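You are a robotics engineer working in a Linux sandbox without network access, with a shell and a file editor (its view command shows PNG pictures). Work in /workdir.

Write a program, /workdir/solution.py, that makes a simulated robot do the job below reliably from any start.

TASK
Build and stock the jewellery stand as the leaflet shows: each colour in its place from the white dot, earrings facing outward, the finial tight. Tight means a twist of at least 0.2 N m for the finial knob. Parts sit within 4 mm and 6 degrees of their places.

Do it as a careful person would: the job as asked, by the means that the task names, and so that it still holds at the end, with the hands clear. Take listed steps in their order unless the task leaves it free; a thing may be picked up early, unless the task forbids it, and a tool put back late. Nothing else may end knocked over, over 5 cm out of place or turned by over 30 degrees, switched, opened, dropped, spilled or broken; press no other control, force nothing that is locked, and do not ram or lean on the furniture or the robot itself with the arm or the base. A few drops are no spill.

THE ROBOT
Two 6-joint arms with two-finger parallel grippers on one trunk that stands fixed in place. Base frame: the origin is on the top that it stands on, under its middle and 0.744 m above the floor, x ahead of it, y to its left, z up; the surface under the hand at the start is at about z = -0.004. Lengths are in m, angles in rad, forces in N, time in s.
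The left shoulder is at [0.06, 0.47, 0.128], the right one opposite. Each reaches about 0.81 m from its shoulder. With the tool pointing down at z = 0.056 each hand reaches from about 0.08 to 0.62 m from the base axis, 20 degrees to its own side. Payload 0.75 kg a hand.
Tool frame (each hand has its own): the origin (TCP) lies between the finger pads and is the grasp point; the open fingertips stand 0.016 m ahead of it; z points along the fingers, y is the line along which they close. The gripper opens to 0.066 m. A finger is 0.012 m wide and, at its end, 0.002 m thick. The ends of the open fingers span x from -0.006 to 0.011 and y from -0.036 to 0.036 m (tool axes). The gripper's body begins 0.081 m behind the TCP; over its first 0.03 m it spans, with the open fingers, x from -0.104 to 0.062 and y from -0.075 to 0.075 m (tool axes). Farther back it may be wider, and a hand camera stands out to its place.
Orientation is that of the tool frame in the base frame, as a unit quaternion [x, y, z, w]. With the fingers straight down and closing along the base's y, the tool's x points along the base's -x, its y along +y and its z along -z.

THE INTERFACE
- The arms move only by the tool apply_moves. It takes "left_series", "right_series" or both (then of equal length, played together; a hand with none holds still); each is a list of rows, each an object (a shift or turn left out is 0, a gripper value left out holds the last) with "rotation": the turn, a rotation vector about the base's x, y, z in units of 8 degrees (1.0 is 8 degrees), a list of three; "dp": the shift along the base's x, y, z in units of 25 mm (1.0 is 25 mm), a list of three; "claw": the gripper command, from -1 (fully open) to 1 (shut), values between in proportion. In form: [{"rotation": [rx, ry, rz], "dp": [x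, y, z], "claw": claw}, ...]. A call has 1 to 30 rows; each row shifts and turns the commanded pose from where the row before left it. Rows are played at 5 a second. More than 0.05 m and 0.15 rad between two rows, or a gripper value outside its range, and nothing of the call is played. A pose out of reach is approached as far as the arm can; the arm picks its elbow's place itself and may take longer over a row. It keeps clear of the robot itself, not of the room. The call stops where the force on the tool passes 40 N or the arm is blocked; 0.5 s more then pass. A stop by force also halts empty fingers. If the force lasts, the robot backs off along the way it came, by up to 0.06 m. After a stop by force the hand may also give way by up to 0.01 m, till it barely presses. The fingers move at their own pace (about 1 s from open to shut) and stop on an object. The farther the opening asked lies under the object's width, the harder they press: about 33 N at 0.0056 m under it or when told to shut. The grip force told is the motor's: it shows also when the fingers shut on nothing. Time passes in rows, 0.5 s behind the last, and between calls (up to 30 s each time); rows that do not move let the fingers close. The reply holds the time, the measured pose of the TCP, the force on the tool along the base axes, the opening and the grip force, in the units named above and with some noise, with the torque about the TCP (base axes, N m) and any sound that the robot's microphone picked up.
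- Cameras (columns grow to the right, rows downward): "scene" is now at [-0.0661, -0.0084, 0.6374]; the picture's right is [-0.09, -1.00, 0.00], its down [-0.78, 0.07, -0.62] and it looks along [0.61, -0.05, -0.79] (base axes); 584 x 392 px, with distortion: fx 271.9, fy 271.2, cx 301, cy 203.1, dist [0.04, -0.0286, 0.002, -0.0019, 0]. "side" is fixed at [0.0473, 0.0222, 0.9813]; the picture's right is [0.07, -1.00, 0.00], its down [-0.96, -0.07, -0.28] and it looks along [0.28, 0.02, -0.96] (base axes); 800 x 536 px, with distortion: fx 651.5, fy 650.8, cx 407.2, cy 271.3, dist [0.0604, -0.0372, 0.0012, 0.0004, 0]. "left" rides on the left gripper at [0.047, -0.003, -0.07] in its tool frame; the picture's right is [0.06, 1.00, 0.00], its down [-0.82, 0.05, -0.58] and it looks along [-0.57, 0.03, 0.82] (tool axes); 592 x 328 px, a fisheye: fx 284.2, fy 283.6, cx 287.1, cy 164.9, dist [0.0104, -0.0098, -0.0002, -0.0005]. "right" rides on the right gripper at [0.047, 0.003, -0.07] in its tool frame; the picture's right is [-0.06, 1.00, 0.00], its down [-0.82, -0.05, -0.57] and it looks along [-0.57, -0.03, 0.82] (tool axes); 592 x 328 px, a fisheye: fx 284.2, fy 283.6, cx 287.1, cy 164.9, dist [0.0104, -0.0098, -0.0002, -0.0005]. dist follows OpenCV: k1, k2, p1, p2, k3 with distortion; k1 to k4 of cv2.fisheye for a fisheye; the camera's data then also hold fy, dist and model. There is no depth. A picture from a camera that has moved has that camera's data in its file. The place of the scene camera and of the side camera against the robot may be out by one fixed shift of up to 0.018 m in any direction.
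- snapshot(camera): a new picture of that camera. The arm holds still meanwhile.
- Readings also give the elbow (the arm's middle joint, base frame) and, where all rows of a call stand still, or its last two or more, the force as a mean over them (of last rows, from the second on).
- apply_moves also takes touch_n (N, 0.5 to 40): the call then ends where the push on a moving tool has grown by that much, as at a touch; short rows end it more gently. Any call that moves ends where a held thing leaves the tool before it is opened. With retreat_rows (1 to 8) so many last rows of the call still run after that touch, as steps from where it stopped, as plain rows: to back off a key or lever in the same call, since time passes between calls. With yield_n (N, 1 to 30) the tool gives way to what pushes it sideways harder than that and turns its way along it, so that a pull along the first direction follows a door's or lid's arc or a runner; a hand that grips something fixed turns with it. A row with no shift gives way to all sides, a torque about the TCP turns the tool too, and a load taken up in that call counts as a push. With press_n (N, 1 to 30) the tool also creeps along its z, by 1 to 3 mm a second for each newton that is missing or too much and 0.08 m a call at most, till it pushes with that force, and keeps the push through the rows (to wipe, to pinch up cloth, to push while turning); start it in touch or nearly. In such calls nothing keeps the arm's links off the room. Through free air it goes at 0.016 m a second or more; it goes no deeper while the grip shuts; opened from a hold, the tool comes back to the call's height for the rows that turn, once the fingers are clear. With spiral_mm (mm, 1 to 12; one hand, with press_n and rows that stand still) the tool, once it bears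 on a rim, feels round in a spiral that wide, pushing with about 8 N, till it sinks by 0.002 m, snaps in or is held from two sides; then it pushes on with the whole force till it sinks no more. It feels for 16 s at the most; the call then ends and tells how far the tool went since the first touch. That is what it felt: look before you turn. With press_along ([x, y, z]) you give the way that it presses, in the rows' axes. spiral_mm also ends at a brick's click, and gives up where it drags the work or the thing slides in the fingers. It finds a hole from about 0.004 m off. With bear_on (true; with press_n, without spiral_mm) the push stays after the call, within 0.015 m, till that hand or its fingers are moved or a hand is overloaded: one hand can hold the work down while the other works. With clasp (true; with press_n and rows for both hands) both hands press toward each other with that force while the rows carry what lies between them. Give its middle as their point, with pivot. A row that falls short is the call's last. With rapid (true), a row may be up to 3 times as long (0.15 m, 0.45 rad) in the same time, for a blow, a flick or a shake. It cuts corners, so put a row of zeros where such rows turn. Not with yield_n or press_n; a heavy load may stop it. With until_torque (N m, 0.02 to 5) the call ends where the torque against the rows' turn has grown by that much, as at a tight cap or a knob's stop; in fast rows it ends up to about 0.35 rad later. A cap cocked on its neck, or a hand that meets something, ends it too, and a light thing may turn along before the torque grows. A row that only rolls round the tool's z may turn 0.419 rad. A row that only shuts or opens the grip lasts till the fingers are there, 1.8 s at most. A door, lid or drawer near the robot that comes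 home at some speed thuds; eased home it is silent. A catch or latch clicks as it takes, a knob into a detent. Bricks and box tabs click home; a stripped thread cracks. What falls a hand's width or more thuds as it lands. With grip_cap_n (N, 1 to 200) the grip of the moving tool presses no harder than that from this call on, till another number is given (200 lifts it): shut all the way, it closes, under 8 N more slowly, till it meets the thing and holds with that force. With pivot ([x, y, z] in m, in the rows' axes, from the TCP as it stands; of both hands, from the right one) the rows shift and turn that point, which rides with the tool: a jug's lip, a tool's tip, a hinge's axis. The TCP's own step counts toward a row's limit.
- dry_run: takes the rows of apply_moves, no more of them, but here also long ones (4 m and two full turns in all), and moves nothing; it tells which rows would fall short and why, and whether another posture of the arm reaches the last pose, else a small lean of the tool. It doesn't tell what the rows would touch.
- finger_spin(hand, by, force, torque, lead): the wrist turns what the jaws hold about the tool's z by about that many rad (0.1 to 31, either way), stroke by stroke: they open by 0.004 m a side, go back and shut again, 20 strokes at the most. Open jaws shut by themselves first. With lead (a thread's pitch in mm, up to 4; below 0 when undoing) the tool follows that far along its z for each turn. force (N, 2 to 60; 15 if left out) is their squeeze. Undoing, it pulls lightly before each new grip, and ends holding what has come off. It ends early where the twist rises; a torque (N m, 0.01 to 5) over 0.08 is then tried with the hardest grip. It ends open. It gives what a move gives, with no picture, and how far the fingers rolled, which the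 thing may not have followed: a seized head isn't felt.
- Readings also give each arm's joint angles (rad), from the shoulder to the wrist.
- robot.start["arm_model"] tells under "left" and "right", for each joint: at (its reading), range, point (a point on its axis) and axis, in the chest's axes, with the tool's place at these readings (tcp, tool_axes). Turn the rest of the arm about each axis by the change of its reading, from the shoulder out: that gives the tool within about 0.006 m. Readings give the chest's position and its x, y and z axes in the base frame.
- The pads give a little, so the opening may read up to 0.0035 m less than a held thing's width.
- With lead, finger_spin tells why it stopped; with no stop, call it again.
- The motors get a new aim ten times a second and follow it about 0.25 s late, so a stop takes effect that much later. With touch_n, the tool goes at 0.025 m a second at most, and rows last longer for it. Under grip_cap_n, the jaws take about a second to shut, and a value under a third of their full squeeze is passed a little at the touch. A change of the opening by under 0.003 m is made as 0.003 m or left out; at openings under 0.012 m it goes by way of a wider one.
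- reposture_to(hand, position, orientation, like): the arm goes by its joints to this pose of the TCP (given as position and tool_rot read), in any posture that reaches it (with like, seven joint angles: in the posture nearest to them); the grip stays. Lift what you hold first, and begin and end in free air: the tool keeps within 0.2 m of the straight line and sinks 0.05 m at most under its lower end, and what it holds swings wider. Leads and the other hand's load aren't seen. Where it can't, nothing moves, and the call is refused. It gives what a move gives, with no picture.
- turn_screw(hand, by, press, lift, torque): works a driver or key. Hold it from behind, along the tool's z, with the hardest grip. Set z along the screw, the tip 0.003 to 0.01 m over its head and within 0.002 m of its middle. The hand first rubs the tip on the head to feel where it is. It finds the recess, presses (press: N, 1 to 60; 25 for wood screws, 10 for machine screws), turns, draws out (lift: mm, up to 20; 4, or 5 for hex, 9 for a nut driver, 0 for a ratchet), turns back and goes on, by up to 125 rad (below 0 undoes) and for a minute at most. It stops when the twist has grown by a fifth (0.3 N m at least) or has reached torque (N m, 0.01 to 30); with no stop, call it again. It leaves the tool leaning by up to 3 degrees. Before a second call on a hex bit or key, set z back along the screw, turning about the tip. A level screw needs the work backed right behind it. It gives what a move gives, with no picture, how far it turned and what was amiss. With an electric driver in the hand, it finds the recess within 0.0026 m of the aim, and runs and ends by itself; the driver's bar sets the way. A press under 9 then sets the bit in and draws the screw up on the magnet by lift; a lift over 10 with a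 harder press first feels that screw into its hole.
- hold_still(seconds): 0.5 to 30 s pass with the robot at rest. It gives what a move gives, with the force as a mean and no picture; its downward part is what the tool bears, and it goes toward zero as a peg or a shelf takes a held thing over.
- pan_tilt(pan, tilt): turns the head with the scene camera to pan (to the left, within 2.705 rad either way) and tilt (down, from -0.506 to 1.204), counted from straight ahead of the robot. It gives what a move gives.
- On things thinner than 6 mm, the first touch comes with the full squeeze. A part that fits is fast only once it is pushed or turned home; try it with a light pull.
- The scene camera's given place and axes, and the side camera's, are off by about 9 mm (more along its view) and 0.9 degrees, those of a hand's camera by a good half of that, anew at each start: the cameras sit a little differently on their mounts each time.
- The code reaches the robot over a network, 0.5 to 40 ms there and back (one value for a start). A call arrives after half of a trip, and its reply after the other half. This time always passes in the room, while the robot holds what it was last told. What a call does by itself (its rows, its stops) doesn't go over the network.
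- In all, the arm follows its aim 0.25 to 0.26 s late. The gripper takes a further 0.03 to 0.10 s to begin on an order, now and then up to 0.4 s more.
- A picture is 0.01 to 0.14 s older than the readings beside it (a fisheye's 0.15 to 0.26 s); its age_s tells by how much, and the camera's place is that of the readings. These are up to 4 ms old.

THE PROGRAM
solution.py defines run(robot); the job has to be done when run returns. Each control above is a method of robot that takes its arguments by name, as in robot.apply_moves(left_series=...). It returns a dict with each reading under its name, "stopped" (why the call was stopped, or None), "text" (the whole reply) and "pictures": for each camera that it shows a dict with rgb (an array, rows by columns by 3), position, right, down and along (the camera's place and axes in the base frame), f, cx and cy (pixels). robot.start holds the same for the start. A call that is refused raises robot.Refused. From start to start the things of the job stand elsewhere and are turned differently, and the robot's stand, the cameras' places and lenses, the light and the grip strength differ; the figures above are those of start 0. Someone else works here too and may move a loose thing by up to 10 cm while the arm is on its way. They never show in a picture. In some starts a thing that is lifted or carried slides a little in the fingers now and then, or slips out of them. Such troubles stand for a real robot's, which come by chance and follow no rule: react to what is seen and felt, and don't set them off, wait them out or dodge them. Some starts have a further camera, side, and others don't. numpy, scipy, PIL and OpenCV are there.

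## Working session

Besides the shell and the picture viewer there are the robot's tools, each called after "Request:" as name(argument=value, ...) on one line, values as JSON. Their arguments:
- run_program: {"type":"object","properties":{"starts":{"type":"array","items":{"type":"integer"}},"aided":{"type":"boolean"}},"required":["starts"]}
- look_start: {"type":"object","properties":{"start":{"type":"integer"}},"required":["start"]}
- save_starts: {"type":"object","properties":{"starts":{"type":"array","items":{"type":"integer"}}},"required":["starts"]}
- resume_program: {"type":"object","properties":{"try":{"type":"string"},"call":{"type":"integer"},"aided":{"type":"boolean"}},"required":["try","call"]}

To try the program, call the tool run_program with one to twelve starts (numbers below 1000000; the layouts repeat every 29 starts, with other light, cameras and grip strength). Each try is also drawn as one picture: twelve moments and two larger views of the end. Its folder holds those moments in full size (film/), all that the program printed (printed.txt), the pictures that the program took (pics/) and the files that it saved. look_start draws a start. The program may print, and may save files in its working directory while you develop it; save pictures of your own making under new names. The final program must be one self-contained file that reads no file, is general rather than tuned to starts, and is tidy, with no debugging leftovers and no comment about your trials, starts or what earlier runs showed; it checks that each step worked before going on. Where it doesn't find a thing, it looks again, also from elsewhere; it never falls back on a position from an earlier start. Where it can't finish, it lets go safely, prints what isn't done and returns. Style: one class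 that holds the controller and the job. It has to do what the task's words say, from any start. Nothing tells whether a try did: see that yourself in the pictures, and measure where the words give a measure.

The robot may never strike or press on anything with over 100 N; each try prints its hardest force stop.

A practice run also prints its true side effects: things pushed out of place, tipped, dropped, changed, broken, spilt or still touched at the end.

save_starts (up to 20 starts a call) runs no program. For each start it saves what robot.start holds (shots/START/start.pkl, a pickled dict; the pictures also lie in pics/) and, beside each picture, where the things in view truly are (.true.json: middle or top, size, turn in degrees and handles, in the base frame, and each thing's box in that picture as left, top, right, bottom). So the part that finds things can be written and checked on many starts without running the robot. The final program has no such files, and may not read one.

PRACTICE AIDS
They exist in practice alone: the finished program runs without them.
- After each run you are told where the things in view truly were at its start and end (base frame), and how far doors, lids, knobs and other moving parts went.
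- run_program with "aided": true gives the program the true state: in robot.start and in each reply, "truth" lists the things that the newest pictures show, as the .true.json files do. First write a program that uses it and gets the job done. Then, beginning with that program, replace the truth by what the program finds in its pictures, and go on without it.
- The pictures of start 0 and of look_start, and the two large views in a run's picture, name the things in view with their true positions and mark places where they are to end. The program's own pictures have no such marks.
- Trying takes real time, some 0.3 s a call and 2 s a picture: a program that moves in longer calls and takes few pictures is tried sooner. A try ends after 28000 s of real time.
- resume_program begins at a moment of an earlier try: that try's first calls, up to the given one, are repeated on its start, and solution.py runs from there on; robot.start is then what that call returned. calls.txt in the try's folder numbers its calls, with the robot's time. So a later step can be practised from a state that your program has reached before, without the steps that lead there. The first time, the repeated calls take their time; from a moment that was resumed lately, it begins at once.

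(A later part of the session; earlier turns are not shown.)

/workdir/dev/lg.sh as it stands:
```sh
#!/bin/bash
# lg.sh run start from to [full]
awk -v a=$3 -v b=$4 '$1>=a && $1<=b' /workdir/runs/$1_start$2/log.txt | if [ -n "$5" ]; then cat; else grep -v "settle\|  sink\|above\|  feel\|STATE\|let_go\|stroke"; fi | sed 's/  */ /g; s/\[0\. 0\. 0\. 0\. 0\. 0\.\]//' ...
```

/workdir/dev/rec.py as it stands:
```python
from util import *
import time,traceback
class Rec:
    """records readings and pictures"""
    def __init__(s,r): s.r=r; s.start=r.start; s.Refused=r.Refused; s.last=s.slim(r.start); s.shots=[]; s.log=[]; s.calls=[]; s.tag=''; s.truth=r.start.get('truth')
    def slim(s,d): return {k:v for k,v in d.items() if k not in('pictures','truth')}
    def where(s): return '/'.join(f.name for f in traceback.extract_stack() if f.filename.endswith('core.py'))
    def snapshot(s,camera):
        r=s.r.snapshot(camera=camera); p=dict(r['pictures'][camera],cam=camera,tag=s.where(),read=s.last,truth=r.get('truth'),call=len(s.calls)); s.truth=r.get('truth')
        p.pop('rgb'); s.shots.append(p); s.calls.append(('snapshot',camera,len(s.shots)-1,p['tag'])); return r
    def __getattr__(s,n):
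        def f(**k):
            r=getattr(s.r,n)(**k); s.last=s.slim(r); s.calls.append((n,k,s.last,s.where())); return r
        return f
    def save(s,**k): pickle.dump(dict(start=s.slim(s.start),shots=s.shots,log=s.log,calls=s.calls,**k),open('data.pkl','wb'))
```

```bash
cd /workdir; cat dev/dbg.py; cat dev/lc.sh; ls runs | tail -12
```

```text
from rec import *
TUMBLE,EAR=core.tumble,core.earrings
class D(StandBuilder):
    def P(s,*a): s.robot.log.append('%d t%.0f '%(len(s.robot.calls),s.reading['time'])+' '.join(str(x) for x in a))
    def match(s,v,t): f=super().match(v,t); s.fs.append(f); return f
    def measure(s,v,t,least=.45,moved=None):
        s.fs=[]; a=s.as_seen(v,t); ok=super().measure(v,t,least,moved); w=s.robot.where(); M=s.as_seen(v,t); f=s.fs[0]
        if 'discover' not in w and 'calibrate' not in w and 'read_rack' not in w and 'strange' not in w:
            s.P('  see',t.kind,'/'.join('%.2f'%g.share for g in s.fs),'len%.0f sur%.1f'%(f.length,f.surprise),('MOVED' if s.fs[-1].share>max(f.share,least)+.06 else '') if ok else 'BAD',(twist(inverse(a)@M)*np.repeat([1e3,1/DEG],3)).round(1),'#%d'%(len(s.robot.shots)-1))
        if t.kind!='fingers': s.robot.shots[-1].setdefault('fits',[]).append((t.kind,M,visible(t.form,M,s.screens(v,t)).astype('f4'),ok))
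        s.fs=[]; return ok
    def take(s,r):
        super().take(r); x=[l for l in r['text'].split('\n') if not l.startswith(('left','right','chest','time','head','stops so'))]
        if x: s.P('TEXT',x)
    def slide(s,arm,goal,*a,**k):
        r=super().slide(arm,goal,*a,**k); x=''; w=s.robot.where().split('/')[-1]
        if arm.held and getattr(s,'tg',None): x='rel %s tilt %.1f'%(((s.pose(arm.held)-s.place(s.tg))[:3,3]*1e3).round(1),lean(s.pose(arm.held))/DEG)
        if w=='stroke': x='M %.2f'%s.reading[arm.name+'_moment'][2]
        s.P('  '+w,'' if r else 'STOP',((s.pose(arm)-goal)[:3,3]*1e3).round(1),'F',arm.force.round(0),'o%.1f'%(arm.opening*1e3),x); return r
    def fingers(s,arm,gap,*a): super().fingers(arm,gap,*a); s.P('  fingers %.1f %.1f'%(arm.opening*1e3,s.reading[arm.name+'_gripper_force']))
    def pick(s,arm,t,g,h): s.tg=None; s.P('PICK',t.kind,t.colour,arm.name,'tilt %.0f'%(np.arctan2(h[2,0],-h[2,2])/DEG),"w%.0f h%.0f"%(g.width*1e3,g.height*1e3)); return super().pick(arm,t,g,h)
    def feel(s,arm,seat,*a): s.tg=seat; s.P('INSERT',seat.depth); return super().feel(arm,seat,*a)
    def forget(s,t): s.P('FORGET',t.kind,t.colour,s.middle(t)); return super().forget(t)
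    def note_fallen(s,p,pose,V): s.P('FALLEN',p.name,pose[:3,3],'tilt %.0f'%(lean(pose)/DEG)); return super().note_fallen(p,pose,V)
    def rummage(s,p,pt,*a):
        def tum(*a): r=TUMBLE(*a); s.P('  tumble',r[:3,3],'tilt %.0f'%(lean(r)/DEG),'#%d'%(len(s.robot.shots)-1)); return r
        core.tumble=tum; s.P('RUMMAGE',p.name,pt); return super().rummage(p,pt,*a)
    def hand_over(s,*a):
        def ear(v,M): r=EAR(v,M); r and s.P('  ear %.2f'%r); return r
        core.earrings=ear; s.P('HANDOVER'); return super().hand_over(*a)
    def nudge(s,t): s.P('NUDGE',t.kind,s.middle(t)); return super().nudge(t)
    def keep(s,tag):
        r=s.robot; pickle.dump({k:v for k,v in s.__dict__.items() if k not in('robot','reading')},open('state_%d.pkl'%len(r.calls),'wb')); s.P('STATE',tag); open('log.txt','w').write('\n'.join(r.log))
    def persist(s,step,n):
        def f():
            name=s.to_do[0].name if s.to_do else 'tighten'; s.keep(name)
            try: return step()
            except RuntimeError as e: s.P('TROUBLE',name,e); print('%s: %s;'%(name,e),end=' '); raise
        return super().persist(f,n)
def go(robot,what='work',cls=None,state=None):
    r=Rec(robot); cls=cls or D
    if state: b=cls.__new__(cls); b.__dict__.update(pickle.load(open('/workdir/runs/'+state,'rb'))); relink(b); b.robot=r; b.reading=robot.start if 'time' in robot.start else robot.hold_still(seconds=.5)
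    else: b=cls(r)
    try: getattr(b,what)()
    except Exception as e: b.P(traceback.format_exc()); print(repr(e),[f.name for f in traceback.extract_tb(e.__traceback__)][-4:])
    print('fitted',sum(bool(t.fitted) for t in b.things),'cpu %.0f'%time.process_time())
    open('log.txt','w').write('\n'.join(r.log)); b.robot=None; open('core_used.py','w').write(SRC)
    r.save(things=[(t.kind,t.colour,b.pose(t),t.evidence) for t in b.things],scale=b.scale)
SRC=open(core.__file__).read()

def relink(b):
    def same(p): return [x for x in PARTS if x.name==p.name and np.allclose(x.place,p.place)][0]
    for t in b.things:
        if t.fitted and t.fitted is not True: t.fitted=same(t.fitted)
    if b.task: b.task.part=same(b.task.part)
    if b.__dict__.get('want'): b.want=same(b.want)
#!/bin/bash
# compact log: lc.sh run start from to
./lg.sh $1 $2 $3 $4 full | python3 -c "
import sys,re
for l in sys.stdin:
    m=re.search(r'(\w+) (STOP )?\[(.*?)\] F \[(.*?)\](.*rel \[(.*?)\])?',l)
    if m: print(m.group(1)[:2]+':'+','.join('%.1f'%float(x) for x in (m.group(6) or m.group(3)).split())+'/%d'%float(m.group(4).split()[2]),end=' ')
    else: print('\n'+re.sub(r' t\d+','',l.strip()),end=' ')
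"
038_start97
039_start117
039_start118
039_start119
039_start120
039_start121
039_start125
039_start126
039_start136
039_start30
039_start60
040_start60
```

Request:
run_program(starts=[122,123,124,127,128,129,130,131,132,147], aided=true)

```text
start 122: the program ran to its end; ended at 1994 s after 1104 calls; force stops 0; side effects: none; picture: runs/041_start122/film.png
truly, at the start (base frame, m): jewellery stand base middle [0.246, -0.054, 0.011], turned -180.0 degrees; stand post middle [0.446, -0.145, 0.093], turned 140.0 degrees; ring tier middle [0.397, 0.115, 0.028], turned -100.0 degrees; header sign middle [0.462, -0.065, 0.011], turned -90.0 degrees; ring cone middle [0.252, -0.265, 0.022], turned 126.0 degrees; resin ring middle [0.251, -0.438, 0.003], turned 150.0 degrees; ring cone middle [0.222, -0.309, 0.022], turned -1.0 degrees; resin ring middle [0.352, -0.211, 0.003], turned -117.0 degrees; ring cone middle [0.182, -0.214, 0.022], turned -133.0 degrees; resin ring middle [0.384, -0.12, 0.003], turned 61.0 degrees; ring cone middle [0.497, -0.367, 0.022], turned 140.0 degrees; resin ring middle [0.095, -0.203, 0.003], turned -89.0 degrees; drop earring card middle [0.299, 0.165, 0.031], turned -95.0 degrees; drop earring card middle [0.249, 0.101, 0.031], turned -95.0 degrees; drop earring card middle [0.26, 0.235, 0.031], turned -95.0 degrees; drop earring card middle [0.294, 0.097, 0.031], turned -95.0 degrees
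truly, at the end (base frame, m): jewellery stand base middle [0.246, -0.053, 0.011], turned 179.0 degrees; stand post middle [0.246, -0.053, 0.098], turned 177.0 degrees; ring tier middle [0.246, -0.054, 0.13], turned -93.0 degrees; header sign middle [0.246, -0.053, 0.171], turned 177.0 degrees; ring cone middle [0.219, -0.023, 0.126], turned -139.0 degrees; resin ring middle [0.277, -0.026, 0.122], turned -174.0 degrees; ring cone middle [0.276, -0.026, 0.126], turned -17.0 degrees; resin ring middle [0.219, -0.023, 0.122], turned -89.0 degrees; ring cone middle [0.216, -0.081, 0.126], turned -124.0 degrees; resin ring middle [0.215, -0.082, 0.122], turned -32.0 degrees; ring cone middle [0.274, -0.084, 0.126], turned -155.0 degrees; resin ring middle [0.274, -0.083, 0.122], turned -99.0 degrees; drop earring card middle [0.282, 0.005, 0.036], turned 149.0 degrees; drop earring card middle [0.214, 0.006, 0.036], turned -151.0 degrees; drop earring card middle [0.177, -0.053, 0.036], turned -91.0 degrees; drop earring card middle [0.211, -0.112, 0.036], turned -31.0 degrees
fitted 18 cpu 149

start 123: the program ran to its end; ended at 1767 s after 950 calls; force stops 0; side effects: none; picture: runs/041_start123/film.png
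truly, at the start (base frame, m): jewellery stand base middle [0.29, 0.062, 0.012], turned 180.0 degrees; stand post middle [0.531, -0.346, 0.096], turned 175.0 degrees; ring tier middle [0.41, 0.27, 0.029], turned 103.0 degrees; header sign middle [0.475, 0.049, 0.012], turned 113.0 degrees; ring cone middle [0.261, -0.13, 0.023], turned 26.0 degrees; resin ring middle [0.309, -0.093, 0.004], turned 161.0 degrees; ring cone middle [0.432, -0.06, 0.023], turned -44.0 degrees; resin ring middle [0.533, -0.102, 0.004], turned 26.0 degrees; ring cone middle [0.2, -0.115, 0.023], turned -91.0 degrees; resin ring middle [0.233, -0.227, 0.004], turned 26.0 degrees; ring cone middle [0.49, -0.288, 0.023], turned -64.0 degrees; resin ring middle [0.633, -0.192, 0.004], turned -7.0 degrees; drop earring card middle [0.297, 0.34, 0.033], turned -86.0 degrees; drop earring card middle [0.256, 0.267, 0.033], turned -86.0 degrees; drop earring card middle [0.246, 0.406, 0.033], turned -86.0 degrees; drop earring card middle [0.302, 0.271, 0.033], turned -86.0 degrees
truly, at the end (base frame, m): jewellery stand base middle [0.289, 0.062, 0.012], turned 176.0 degrees; stand post middle [0.289, 0.062, 0.102], turned 174.0 degrees; ring tier middle [0.289, 0.062, 0.134], turned -7.0 degrees; header sign middle [0.289, 0.062, 0.177], turned 173.0 degrees; ring cone middle [0.322, 0.088, 0.13], turned -4.0 degrees; resin ring middle [0.322, 0.087, 0.127], turned 49.0 degrees; ring cone middle [0.256, 0.035, 0.13], turned -88.0 degrees; resin ring middle [0.263, 0.095, 0.127], turned -24.0 degrees; ring cone middle [0.263, 0.095, 0.13], turned -52.0 degrees; resin ring middle [0.256, 0.035, 0.127], turned 177.0 degrees; ring cone middle [0.315, 0.029, 0.13], turned -64.0 degrees;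 resin ring middle [0.315, 0.028, 0.127], turned 25.0 degrees; drop earring card middle [0.328, 0.121, 0.038], turned 146.0 degrees; drop earring card middle [0.258, 0.125, 0.038], turned -154.0 degrees; drop earring card middle [0.218, 0.066, 0.038], turned -94.0 degrees; drop earring card middle [0.25, 0.004, 0.038], turned -34.0 degrees
post: the fingers missed it; fitted 18 cpu 153

start 124: the program ran to its end; ended at 1667 s after 931 calls; force stops 0; side effects: none; picture: runs/041_start124/film.png
truly, at the start (base frame, m): jewellery stand base middle [0.19, 0.131, 0.008], turned -106.0 degrees; stand post middle [0.412, 0.085, 0.095], turned -9.0 degrees; ring tier middle [0.43, 0.366, 0.026], turned 100.0 degrees; header sign middle [0.348, 0.151, 0.008], turned -84.0 degrees; ring cone middle [0.307, -0.129, 0.02], turned -32.0 degrees; resin ring middle [0.352, -0.286, 0.0], turned 98.0 degrees; ring cone middle [0.192, -0.109, 0.02], turned -85.0 degrees; resin ring middle [0.269, -0.077, 0.0], turned -4.0 degrees; ring cone middle [0.282, -0.278, 0.02], turned -151.0 degrees; resin ring middle [0.454, 0.04, 0.0], turned 178.0 degrees; ring cone middle [0.435, -0.193, 0.02], turned -94.0 degrees; resin ring middle [0.49, 0.137, 0.0], turned -78.0 degrees; drop earring card middle [0.27, 0.392, 0.03], turned -122.0 degrees; drop earring card middle [0.192, 0.356, 0.03], turned -122.0 degrees; drop earring card middle [0.268, 0.479, 0.03], turned -122.0 degrees; drop earring card middle [0.232, 0.331, 0.03], turned -122.0 degrees
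truly, at the end (base frame, m): jewellery stand base middle [0.19, 0.13, 0.008], turned -107.0 degrees; stand post middle [0.19, 0.13, 0.101], turned -19.0 degrees; ring tier middle [0.19, 0.129, 0.135], turned -109.0 degrees; header sign middle [0.19, 0.13, 0.179], turned -109.0 degrees; ring cone middle [0.171, 0.169, 0.131], turned -51.0 degrees; resin ring middle [0.171, 0.17, 0.127], turned -173.0 degrees; ring cone middle [0.229, 0.149, 0.131], turned 159.0 degrees; resin ring middle [0.151, 0.11, 0.127], turned -46.0 degrees; ring cone middle [0.209, 0.09, 0.131], turned 145.0 degrees; resin ring middle [0.209, 0.089, 0.127], turned -73.0 degrees; ring cone middle [0.15, 0.11, 0.131], turned -127.0 degrees; resin ring middle [0.229, 0.149, 0.127], turned 23.0 degrees; drop earring card middle [0.141, 0.182, 0.035], turned -137.0 degrees; drop earring card middle [0.119, 0.112, 0.035], turned -76.0 degrees; drop earring card middle [0.17, 0.06, 0.035], turned -17.0 degrees; drop earring card middle [0.24, 0.076, 0.035], turned 43.0 degrees
fitted 18 cpu 121

start 127: the program ran to its end; ended at 1944 s after 1065 calls; force stops 0; side effects: none; picture: runs/041_start127/film.png
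truly, at the start (base frame, m): jewellery stand base middle [0.305, 0.077, 0.011], turned -98.0 degrees; stand post middle [0.49, -0.265, 0.095], turned 39.0 degrees; ring tier middle [0.386, 0.434, 0.028], turned 91.0 degrees; header sign middle [0.456, 0.151, 0.011], turned -64.0 degrees; ring cone middle [0.237, -0.084, 0.023], turned -41.0 degrees; resin ring middle [0.291, -0.258, 0.003], turned 158.0 degrees; ring cone middle [0.301, -0.121, 0.023], turned -142.0 degrees; resin ring middle [0.114, 0.024, 0.003], turned -122.0 degrees; ring cone middle [0.243, -0.279, 0.023], turned 34.0 degrees; resin ring middle [0.471, -0.274, 0.003], turned -147.0 degrees; ring cone middle [0.182, -0.3, 0.023], turned -173.0 degrees; resin ring middle [0.313, -0.07, 0.003], turned 18.0 degrees; drop earring card middle [0.27, 0.317, 0.032], turned -82.0 degrees; drop earring card middle [0.234, 0.242, 0.032], turned -82.0 degrees; drop earring card middle [0.215, 0.379, 0.032], turned -82.0 degrees; drop earring card middle [0.28, 0.249, 0.032], turned -82.0 degrees
truly, at the end (base frame, m): jewellery stand base middle [0.302, 0.078, 0.011], turned -105.0 degrees; stand post middle [0.302, 0.078, 0.1], turned 163.0 degrees; ring tier middle [0.302, 0.079, 0.133], turned 161.0 degrees; header sign middle [0.302, 0.078, 0.175], turned 70.0 degrees; ring cone middle [0.283, 0.116, 0.129], turned -45.0 degrees; resin ring middle [0.283, 0.117, 0.125], turned -122.0 degrees; ring cone middle [0.339, 0.098, 0.129], turned 146.0 degrees; resin ring middle [0.265, 0.06, 0.125], turned 17.0 degrees; ring cone middle [0.264, 0.06, 0.129], turned 178.0 degrees; resin ring middle [0.32, 0.042, 0.125], turned -158.0 degrees; ring cone middle [0.32, 0.041, 0.129], turned -11.0 degrees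; resin ring middle [0.34, 0.098, 0.125], turned -48.0 degrees; drop earring card middle [0.252, 0.128, 0.037], turned -135.0 degrees; drop earring card middle [0.234, 0.06, 0.037], turned -75.0 degrees; drop earring card middle [0.284, 0.011, 0.037], turned -15.0 degrees; drop earring card middle [0.35, 0.031, 0.037], turned 45.0 degrees
red card: it does not go in; tier: it is not where it was seen; fitted 18 cpu 136

start 128: the program ran to its end; ended at 1869 s after 973 calls; force stops 0; side effects: none; picture: runs/041_start128/film.png
truly, at the start (base frame, m): jewellery stand base middle [0.252, 0.073, 0.011], turned 99.0 degrees; stand post middle [0.341, -0.251, 0.092], turned 103.0 degrees; ring tier middle [0.429, 0.316, 0.027], turned -74.0 degrees; header sign middle [0.472, 0.133, 0.01], turned -95.0 degrees; ring cone middle [0.506, -0.284, 0.022], turned 30.0 degrees; resin ring middle [0.338, -0.066, 0.003], turned 55.0 degrees; ring cone middle [0.322, -0.053, 0.022], turned 12.0 degrees; resin ring middle [0.28, -0.168, 0.003], turned -17.0 degrees; ring cone middle [0.554, -0.157, 0.022], turned -2.0 degrees; resin ring middle [0.569, -0.198, 0.003], turned -133.0 degrees; ring cone middle [0.241, -0.086, 0.022], turned 114.0 degrees; resin ring middle [0.406, 0.016, 0.003], turned 153.0 degrees; drop earring card middle [0.265, 0.348, 0.031], turned -58.0 degrees; drop earring card middle [0.263, 0.268, 0.031], turned -58.0 degrees; drop earring card middle [0.192, 0.382, 0.031], turned -58.0 degrees; drop earring card middle [0.301, 0.291, 0.031], turned -58.0 degrees
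truly, at the end (base frame, m): jewellery stand base middle [0.252, 0.076, 0.011], turned 88.0 degrees; stand post middle [0.252, 0.076, 0.097], turned 86.0 degrees; ring tier middle [0.252, 0.076, 0.129], turned 175.0 degrees; header sign middle [0.252, 0.076, 0.17], turned 84.0 degrees; ring cone middle [0.221, 0.05, 0.125], turned 78.0 degrees; ring cone middle [0.226, 0.107, 0.125], turned -90.0 degrees; resin ring middle [0.283, 0.103, 0.121], turned -135.0 degrees; ring cone middle [0.278, 0.045, 0.125], turned -1.0 degrees; resin ring middle [0.225, 0.108, 0.121], turned 169.0 degrees; ring cone middle [0.283, 0.102, 0.125], turned 33.0 degrees; resin ring middle [0.22, 0.05, 0.121], turned -62.0 degrees; drop earring card middle [0.31, 0.04, 0.036], turned 58.0 degrees; drop earring card middle [0.312, 0.108, 0.036], turned 118.0 degrees; drop earring card middle [0.254, 0.144, 0.036], turned 178.0 degrees; drop earring card middle [0.195, 0.111, 0.036], turned -122.0 degrees; drop earring card middle [0.193, 0.044, 0.036], turned -62.0 degrees
fitted 18 cpu 154

start 129: the program ran to its end; ended at 2345 s after 778 calls; force stops 0; side effects: none; picture: runs/041_start129/film.png
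truly, at the start (base frame, m): jewellery stand base middle [0.32, 0.023, 0.003], turned -169.0 degrees; stand post middle [0.54, -0.298, 0.084], turned -133.0 degrees; ring tier middle [0.415, 0.312, 0.019], turned 1.0 degrees; header sign middle [0.462, 0.021, 0.003], turned -70.0 degrees; ring cone middle [0.432, -0.38, 0.014], turned -20.0 degrees; resin ring middle [0.146, -0.297, -0.005], turned -165.0 degrees; ring cone middle [0.243, -0.126, 0.014], turned -40.0 degrees; resin ring middle [0.313, -0.31, -0.005], turned 115.0 degrees; ring cone middle [0.366, -0.371, 0.014], turned -66.0 degrees; resin ring middle [0.378, -0.107, -0.005], turned 9.0 degrees; ring cone middle [0.45, -0.111, 0.014], turned 164.0 degrees; resin ring middle [0.629, -0.317, -0.005], turned 10.0 degrees; drop earring card middle [0.241, 0.273, 0.023], turned -78.0 degrees; drop earring card middle [0.212, 0.198, 0.023], turned -78.0 degrees; drop earring card middle [0.183, 0.329, 0.023], turned -78.0 degrees; drop earring card middle [0.255, 0.207, 0.023], turned -78.0 degrees
truly, at the end (base frame, m): jewellery stand base middle [0.32, 0.023, 0.003], turned -170.0 degrees; stand post middle [0.461, -0.376, 0.005], turned -44.0 degrees; ring tier middle [0.415, 0.312, 0.019], turned 1.0 degrees; header sign middle [0.462, 0.021, 0.003], turned -70.0 degrees; ring cone middle [0.391, -0.344, 0.0], turned 73.0 degrees; resin ring middle [0.146, -0.297, -0.005], turned -165.0 degrees; ring cone middle [0.243, -0.126, 0.014], turned -40.0 degrees; resin ring middle [0.313, -0.31, -0.005], turned 115.0 degrees; ring cone middle [0.366, -0.371, 0.014], turned -66.0 degrees; resin ring middle [0.378, -0.107, -0.005], turned 9.0 degrees; ring cone middle [0.45, -0.111, 0.014], turned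 164.0 degrees; resin ring middle [0.629, -0.317, -0.005], turned 10.0 degrees; drop earring card middle [0.344, 0.087, 0.028], turned 160.0 degrees; drop earring card middle [0.276, 0.076, 0.028], turned -140.0 degrees; drop earring card middle [0.252, 0.012, 0.028], turned -80.0 degrees; drop earring card middle [0.296, -0.041, 0.028], turned -20.0 degrees
post: it cannot be found; post: it cannot be found; post: it cannot be found; post: it cannot be found; post: it cannot be found; post: it cannot be found; post: it cannot be found; post: it cannot be found; post: it cannot be found; post: it cannot be found; Stopped at: post (it cannot be found). Not done: post, tier, cone, cone, cone, cone, yellow ring, red ring, teal ring, white ring, sign, finial, tightening the finial.
fitted 6 cpu 1392

start 130: the program ran to its end; ended at 1797 s after 960 calls; force stops 0; side effects: none; picture: runs/041_start130/film.png
truly, at the start (base frame, m): jewellery stand base middle [0.195, -0.025, 0.011], turned -129.0 degrees; stand post middle [0.35, -0.331, 0.096], turned 145.0 degrees; ring tier middle [0.42, 0.356, 0.029], turned -35.0 degrees; header sign middle [0.508, -0.199, 0.011], turned -107.0 degrees; ring cone middle [0.418, 0.095, 0.023], turned 6.0 degrees; resin ring middle [0.387, -0.41, 0.003], turned 173.0 degrees; ring cone middle [0.269, -0.217, 0.023], turned -120.0 degrees; resin ring middle [0.359, 0.047, 0.003], turned 138.0 degrees; ring cone middle [0.379, 0.101, 0.023], turned -99.0 degrees; resin ring middle [0.437, -0.321, 0.003], turned 65.0 degrees; ring cone middle [0.383, -0.022, 0.023], turned 78.0 degrees; resin ring middle [0.603, -0.209, 0.003], turned 42.0 degrees; drop earring card middle [0.259, 0.255, 0.033],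 turned -60.0 degrees; drop earring card middle [0.254, 0.171, 0.033], turned -60.0 degrees; drop earring card middle [0.184, 0.292, 0.033], turned -60.0 degrees; drop earring card middle [0.295, 0.195, 0.033], turned -60.0 degrees
truly, at the end (base frame, m): jewellery stand base middle [0.231, 0.013, 0.011], turned -144.0 degrees; stand post middle [0.231, 0.013, 0.102], turned -56.0 degrees; ring tier middle [0.231, 0.014, 0.134], turned 34.0 degrees; header sign middle [0.231, 0.014, 0.177], turned -146.0 degrees; ring cone middle [0.273, 0.006, 0.131], turned -171.0 degrees; resin ring middle [0.24, 0.055, 0.127], turned 57.0 degrees; ring cone middle [0.189, 0.022, 0.131], turned 49.0 degrees; resin ring middle [0.188, 0.022, 0.127], turned -68.0 degrees; ring cone middle [0.239, 0.056, 0.131], turned 100.0 degrees; resin ring middle [0.223, -0.027, 0.127], turned -29.0 degrees; ring cone middle [0.223, -0.028, 0.131], turned 52.0 degrees; resin ring middle [0.273, 0.005, 0.127], turned -22.0 degrees; drop earring card middle [0.224, 0.085, 0.037], turned -174.0 degrees; drop earring card middle [0.166, 0.042, 0.037], turned -114.0 degrees; drop earring card middle [0.174, -0.029, 0.037], turned -54.0 degrees; drop earring card middle [0.238, -0.058, 0.037], turned 6.0 degrees
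green card: its place has moved; fitted 18 cpu 137

start 131: the program ran to its end; ended at 1714 s after 937 calls; force stops 0; side effects: none; picture: runs/041_start131/film.png
truly, at the start (base frame, m): jewellery stand base middle [0.188, 0.005, 0.007], turned 162.0 degrees; stand post middle [0.434, 0.088, 0.091], turned 7.0 degrees; ring tier middle [0.482, 0.266, 0.024], turned 165.0 degrees; header sign middle [0.575, -0.239, 0.007], turned -151.0 degrees; ring cone middle [0.352, 0.094, 0.018], turned -21.0 degrees; resin ring middle [0.299, -0.19, -0.001], turned 42.0 degrees; ring cone middle [0.192, -0.327, 0.018], turned 31.0 degrees; resin ring middle [0.184, 0.155, -0.001], turned -102.0 degrees; ring cone middle [0.238, -0.244, 0.018], turned 100.0 degrees; resin ring middle [0.517, -0.375, -0.001], turned -41.0 degrees; ring cone middle [0.317, -0.368, 0.018], turned 172.0 degrees; resin ring middle [0.215, -0.289, -0.001], turned 57.0 degrees; drop earring card middle [0.332, 0.303, 0.028], turned -69.0 degrees; drop earring card middle [0.314, 0.221, 0.028], turned -69.0 degrees; drop earring card middle [0.264, 0.351, 0.028], turned -69.0 degrees; drop earring card middle [0.357, 0.238, 0.028], turned -69.0 degrees
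truly, at the end (base frame, m): jewellery stand base middle [0.189, 0.004, 0.007], turned 161.0 degrees; stand post middle [0.189, 0.004, 0.097], turned 69.0 degrees; ring tier middle [0.188, 0.004, 0.13], turned -111.0 degrees; header sign middle [0.189, 0.004, 0.172], turned -21.0 degrees; ring cone middle [0.171, 0.043, 0.126], turned -163.0 degrees; resin ring middle [0.228, 0.022, 0.122], turned -173.0 degrees; ring cone middle [0.227, 0.022, 0.126], turned -177.0 degrees; resin ring middle [0.171, 0.043, 0.122], turned 43.0 degrees; ring cone middle [0.206, -0.034, 0.126], turned 17.0 degrees; resin ring middle [0.15, -0.014, 0.122], turned 103.0 degrees; ring cone middle [0.15, -0.013, 0.126], turned -35.0 degrees; resin ring middle [0.207, -0.033, 0.122], turned 51.0 degrees; drop earring card middle [0.24, 0.049, 0.033], turned 131.0 degrees; drop earring card middle [0.175, 0.074, 0.033], turned -169.0 degrees; drop earring card middle [0.121, 0.027, 0.033], turned -109.0 degrees; drop earring card middle [0.136, -0.043, 0.033], turned -49.0 degrees
fitted 18 cpu 127

start 132: the program ran to its end; ended at 2778 s after 1289 calls; force stops 0; side effects: none; picture: runs/041_start132/film.png
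truly, at the start (base frame, m): jewellery stand base middle [0.224, -0.048, 0.009], turned 155.0 degrees; stand post middle [0.58, -0.35, 0.093], turned -82.0 degrees; ring tier middle [0.468, 0.19, 0.026], turned -72.0 degrees; header sign middle [0.528, -0.224, 0.009], turned -122.0 degrees; ring cone middle [0.229, -0.226, 0.021], turned 16.0 degrees; resin ring middle [0.344, -0.415, 0.001], turned -92.0 degrees; ring cone middle [0.506, -0.069, 0.021], turned 54.0 degrees; resin ring middle [0.464, 0.077, 0.001], turned -165.0 degrees; ring cone middle [0.507, -0.313, 0.006], turned -74.0 degrees; resin ring middle [0.325, -0.35, 0.001], turned 12.0 degrees; ring cone middle [0.253, -0.284, 0.021], turned 95.0 degrees; resin ring middle [0.44, -0.023, 0.001], turned -66.0 degrees; drop earring card middle [0.358, 0.261, 0.03], turned -94.0 degrees; drop earring card middle [0.307, 0.196, 0.03], turned -94.0 degrees; drop earring card middle [0.317, 0.333, 0.03], turned -94.0 degrees; drop earring card middle [0.353, 0.193, 0.03], turned -94.0 degrees
truly, at the end (base frame, m): jewellery stand base middle [0.223, -0.047, 0.009], turned 155.0 degrees; stand post middle [0.223, -0.047, 0.098], turned -27.0 degrees; ring tier middle [0.224, -0.048, 0.131], turned 153.0 degrees; header sign middle [0.223, -0.047, 0.173], turned 152.0 degrees; ring cone middle [0.211, -0.007, 0.127], turned 9.0 degrees; resin ring middle [0.263, -0.035, 0.123], turned 92.0 degrees; ring cone middle [0.184, -0.06, 0.127], turned 34.0 degrees; resin ring middle [0.21, -0.008, 0.123], turned -137.0 degrees; ring cone middle [0.237, -0.088, 0.127], turned -39.0 degrees; resin ring middle [0.184, -0.061, 0.123], turned -165.0 degrees; ring cone middle [0.264, -0.035, 0.127], turned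 121.0 degrees; resin ring middle [0.237, -0.088, 0.123], turned 42.0 degrees; drop earring card middle [0.281, -0.007, 0.035], turned 125.0 degrees; drop earring card middle [0.217, 0.023, 0.035], turned -175.0 degrees; drop earring card middle [0.16, -0.018, 0.035], turned -115.0 degrees; drop earring card middle [0.166, -0.088, 0.035], turned -55.0 degrees
cone: it cannot be found; cone: the fingers missed it; teal ring: it is not where it was seen; teal ring: it cannot be found; fitted 18 cpu 457

start 147: the program ran to its end; ended at 1987 s after 1077 calls; force stops 0; side effects: none; picture: runs/041_start147/film.png
truly, at the start (base frame, m): jewellery stand base middle [0.274, -0.031, 0.005], turned -92.0 degrees; stand post middle [0.356, 0.156, 0.088], turned 163.0 degrees; ring tier middle [0.377, 0.273, 0.022], turned 178.0 degrees; header sign middle [0.132, -0.215, 0.005], turned -50.0 degrees; ring cone middle [0.449, -0.246, 0.016], turned -127.0 degrees; resin ring middle [0.138, -0.325, -0.003], turned -31.0 degrees; ring cone middle [0.391, -0.328, 0.016], turned -110.0 degrees; resin ring middle [0.514, -0.262, -0.003], turned 121.0 degrees; ring cone middle [0.221, -0.255, 0.016], turned -20.0 degrees; resin ring middle [0.238, -0.435, -0.003], turned -2.0 degrees; ring cone middle [0.216, -0.305, 0.016], turned 53.0 degrees; resin ring middle [0.238, -0.367, -0.003], turned 68.0 degrees; drop earring card middle [0.25, 0.247, 0.025], turned -79.0 degrees; drop earring card middle [0.218, 0.171, 0.025], turned -79.0 degrees; drop earring card middle [0.192, 0.306, 0.025], turned -79.0 degrees; drop earring card middle [0.263, 0.18, 0.025], turned -79.0 degrees
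truly, at the end (base frame, m): jewellery stand base middle [0.273, -0.034, 0.005], turned -93.0 degrees; stand post middle [0.273, -0.034, 0.093], turned 175.0 degrees; ring tier middle [0.274, -0.034, 0.125], turned 174.0 degrees; header sign middle [0.273, -0.034, 0.167], turned -96.0 degrees; ring cone middle [0.247, -0.002, 0.121], turned -79.0 degrees; resin ring middle [0.247, -0.002, 0.118], turned 158.0 degrees; ring cone middle [0.3, -0.066, 0.121], turned -176.0 degrees; resin ring middle [0.242, -0.06, 0.118], turned 26.0 degrees; ring cone middle [0.306, -0.008, 0.121], turned -63.0 degrees; resin ring middle [0.301, -0.066, 0.118], turned -40.0 degrees; ring cone middle [0.242, -0.06, 0.121], turned 92.0 degrees; resin ring middle [0.306, -0.007, 0.118], turned -177.0 degrees; drop earring card middle [0.215, 0.004, 0.03], turned -123.0 degrees; drop earring card middle [0.212, -0.066, 0.03], turned -63.0 degrees; drop earring card middle [0.269, -0.104, 0.03], turned -3.0 degrees; drop earring card middle [0.332, -0.072, 0.03], turned 57.0 degrees
post: it has shifted in the fingers; white ring: the right hand was stopped; white ring: the right arm was stopped on its way; white ring: the right arm was stopped on its way; fitted 18 cpu 159
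```

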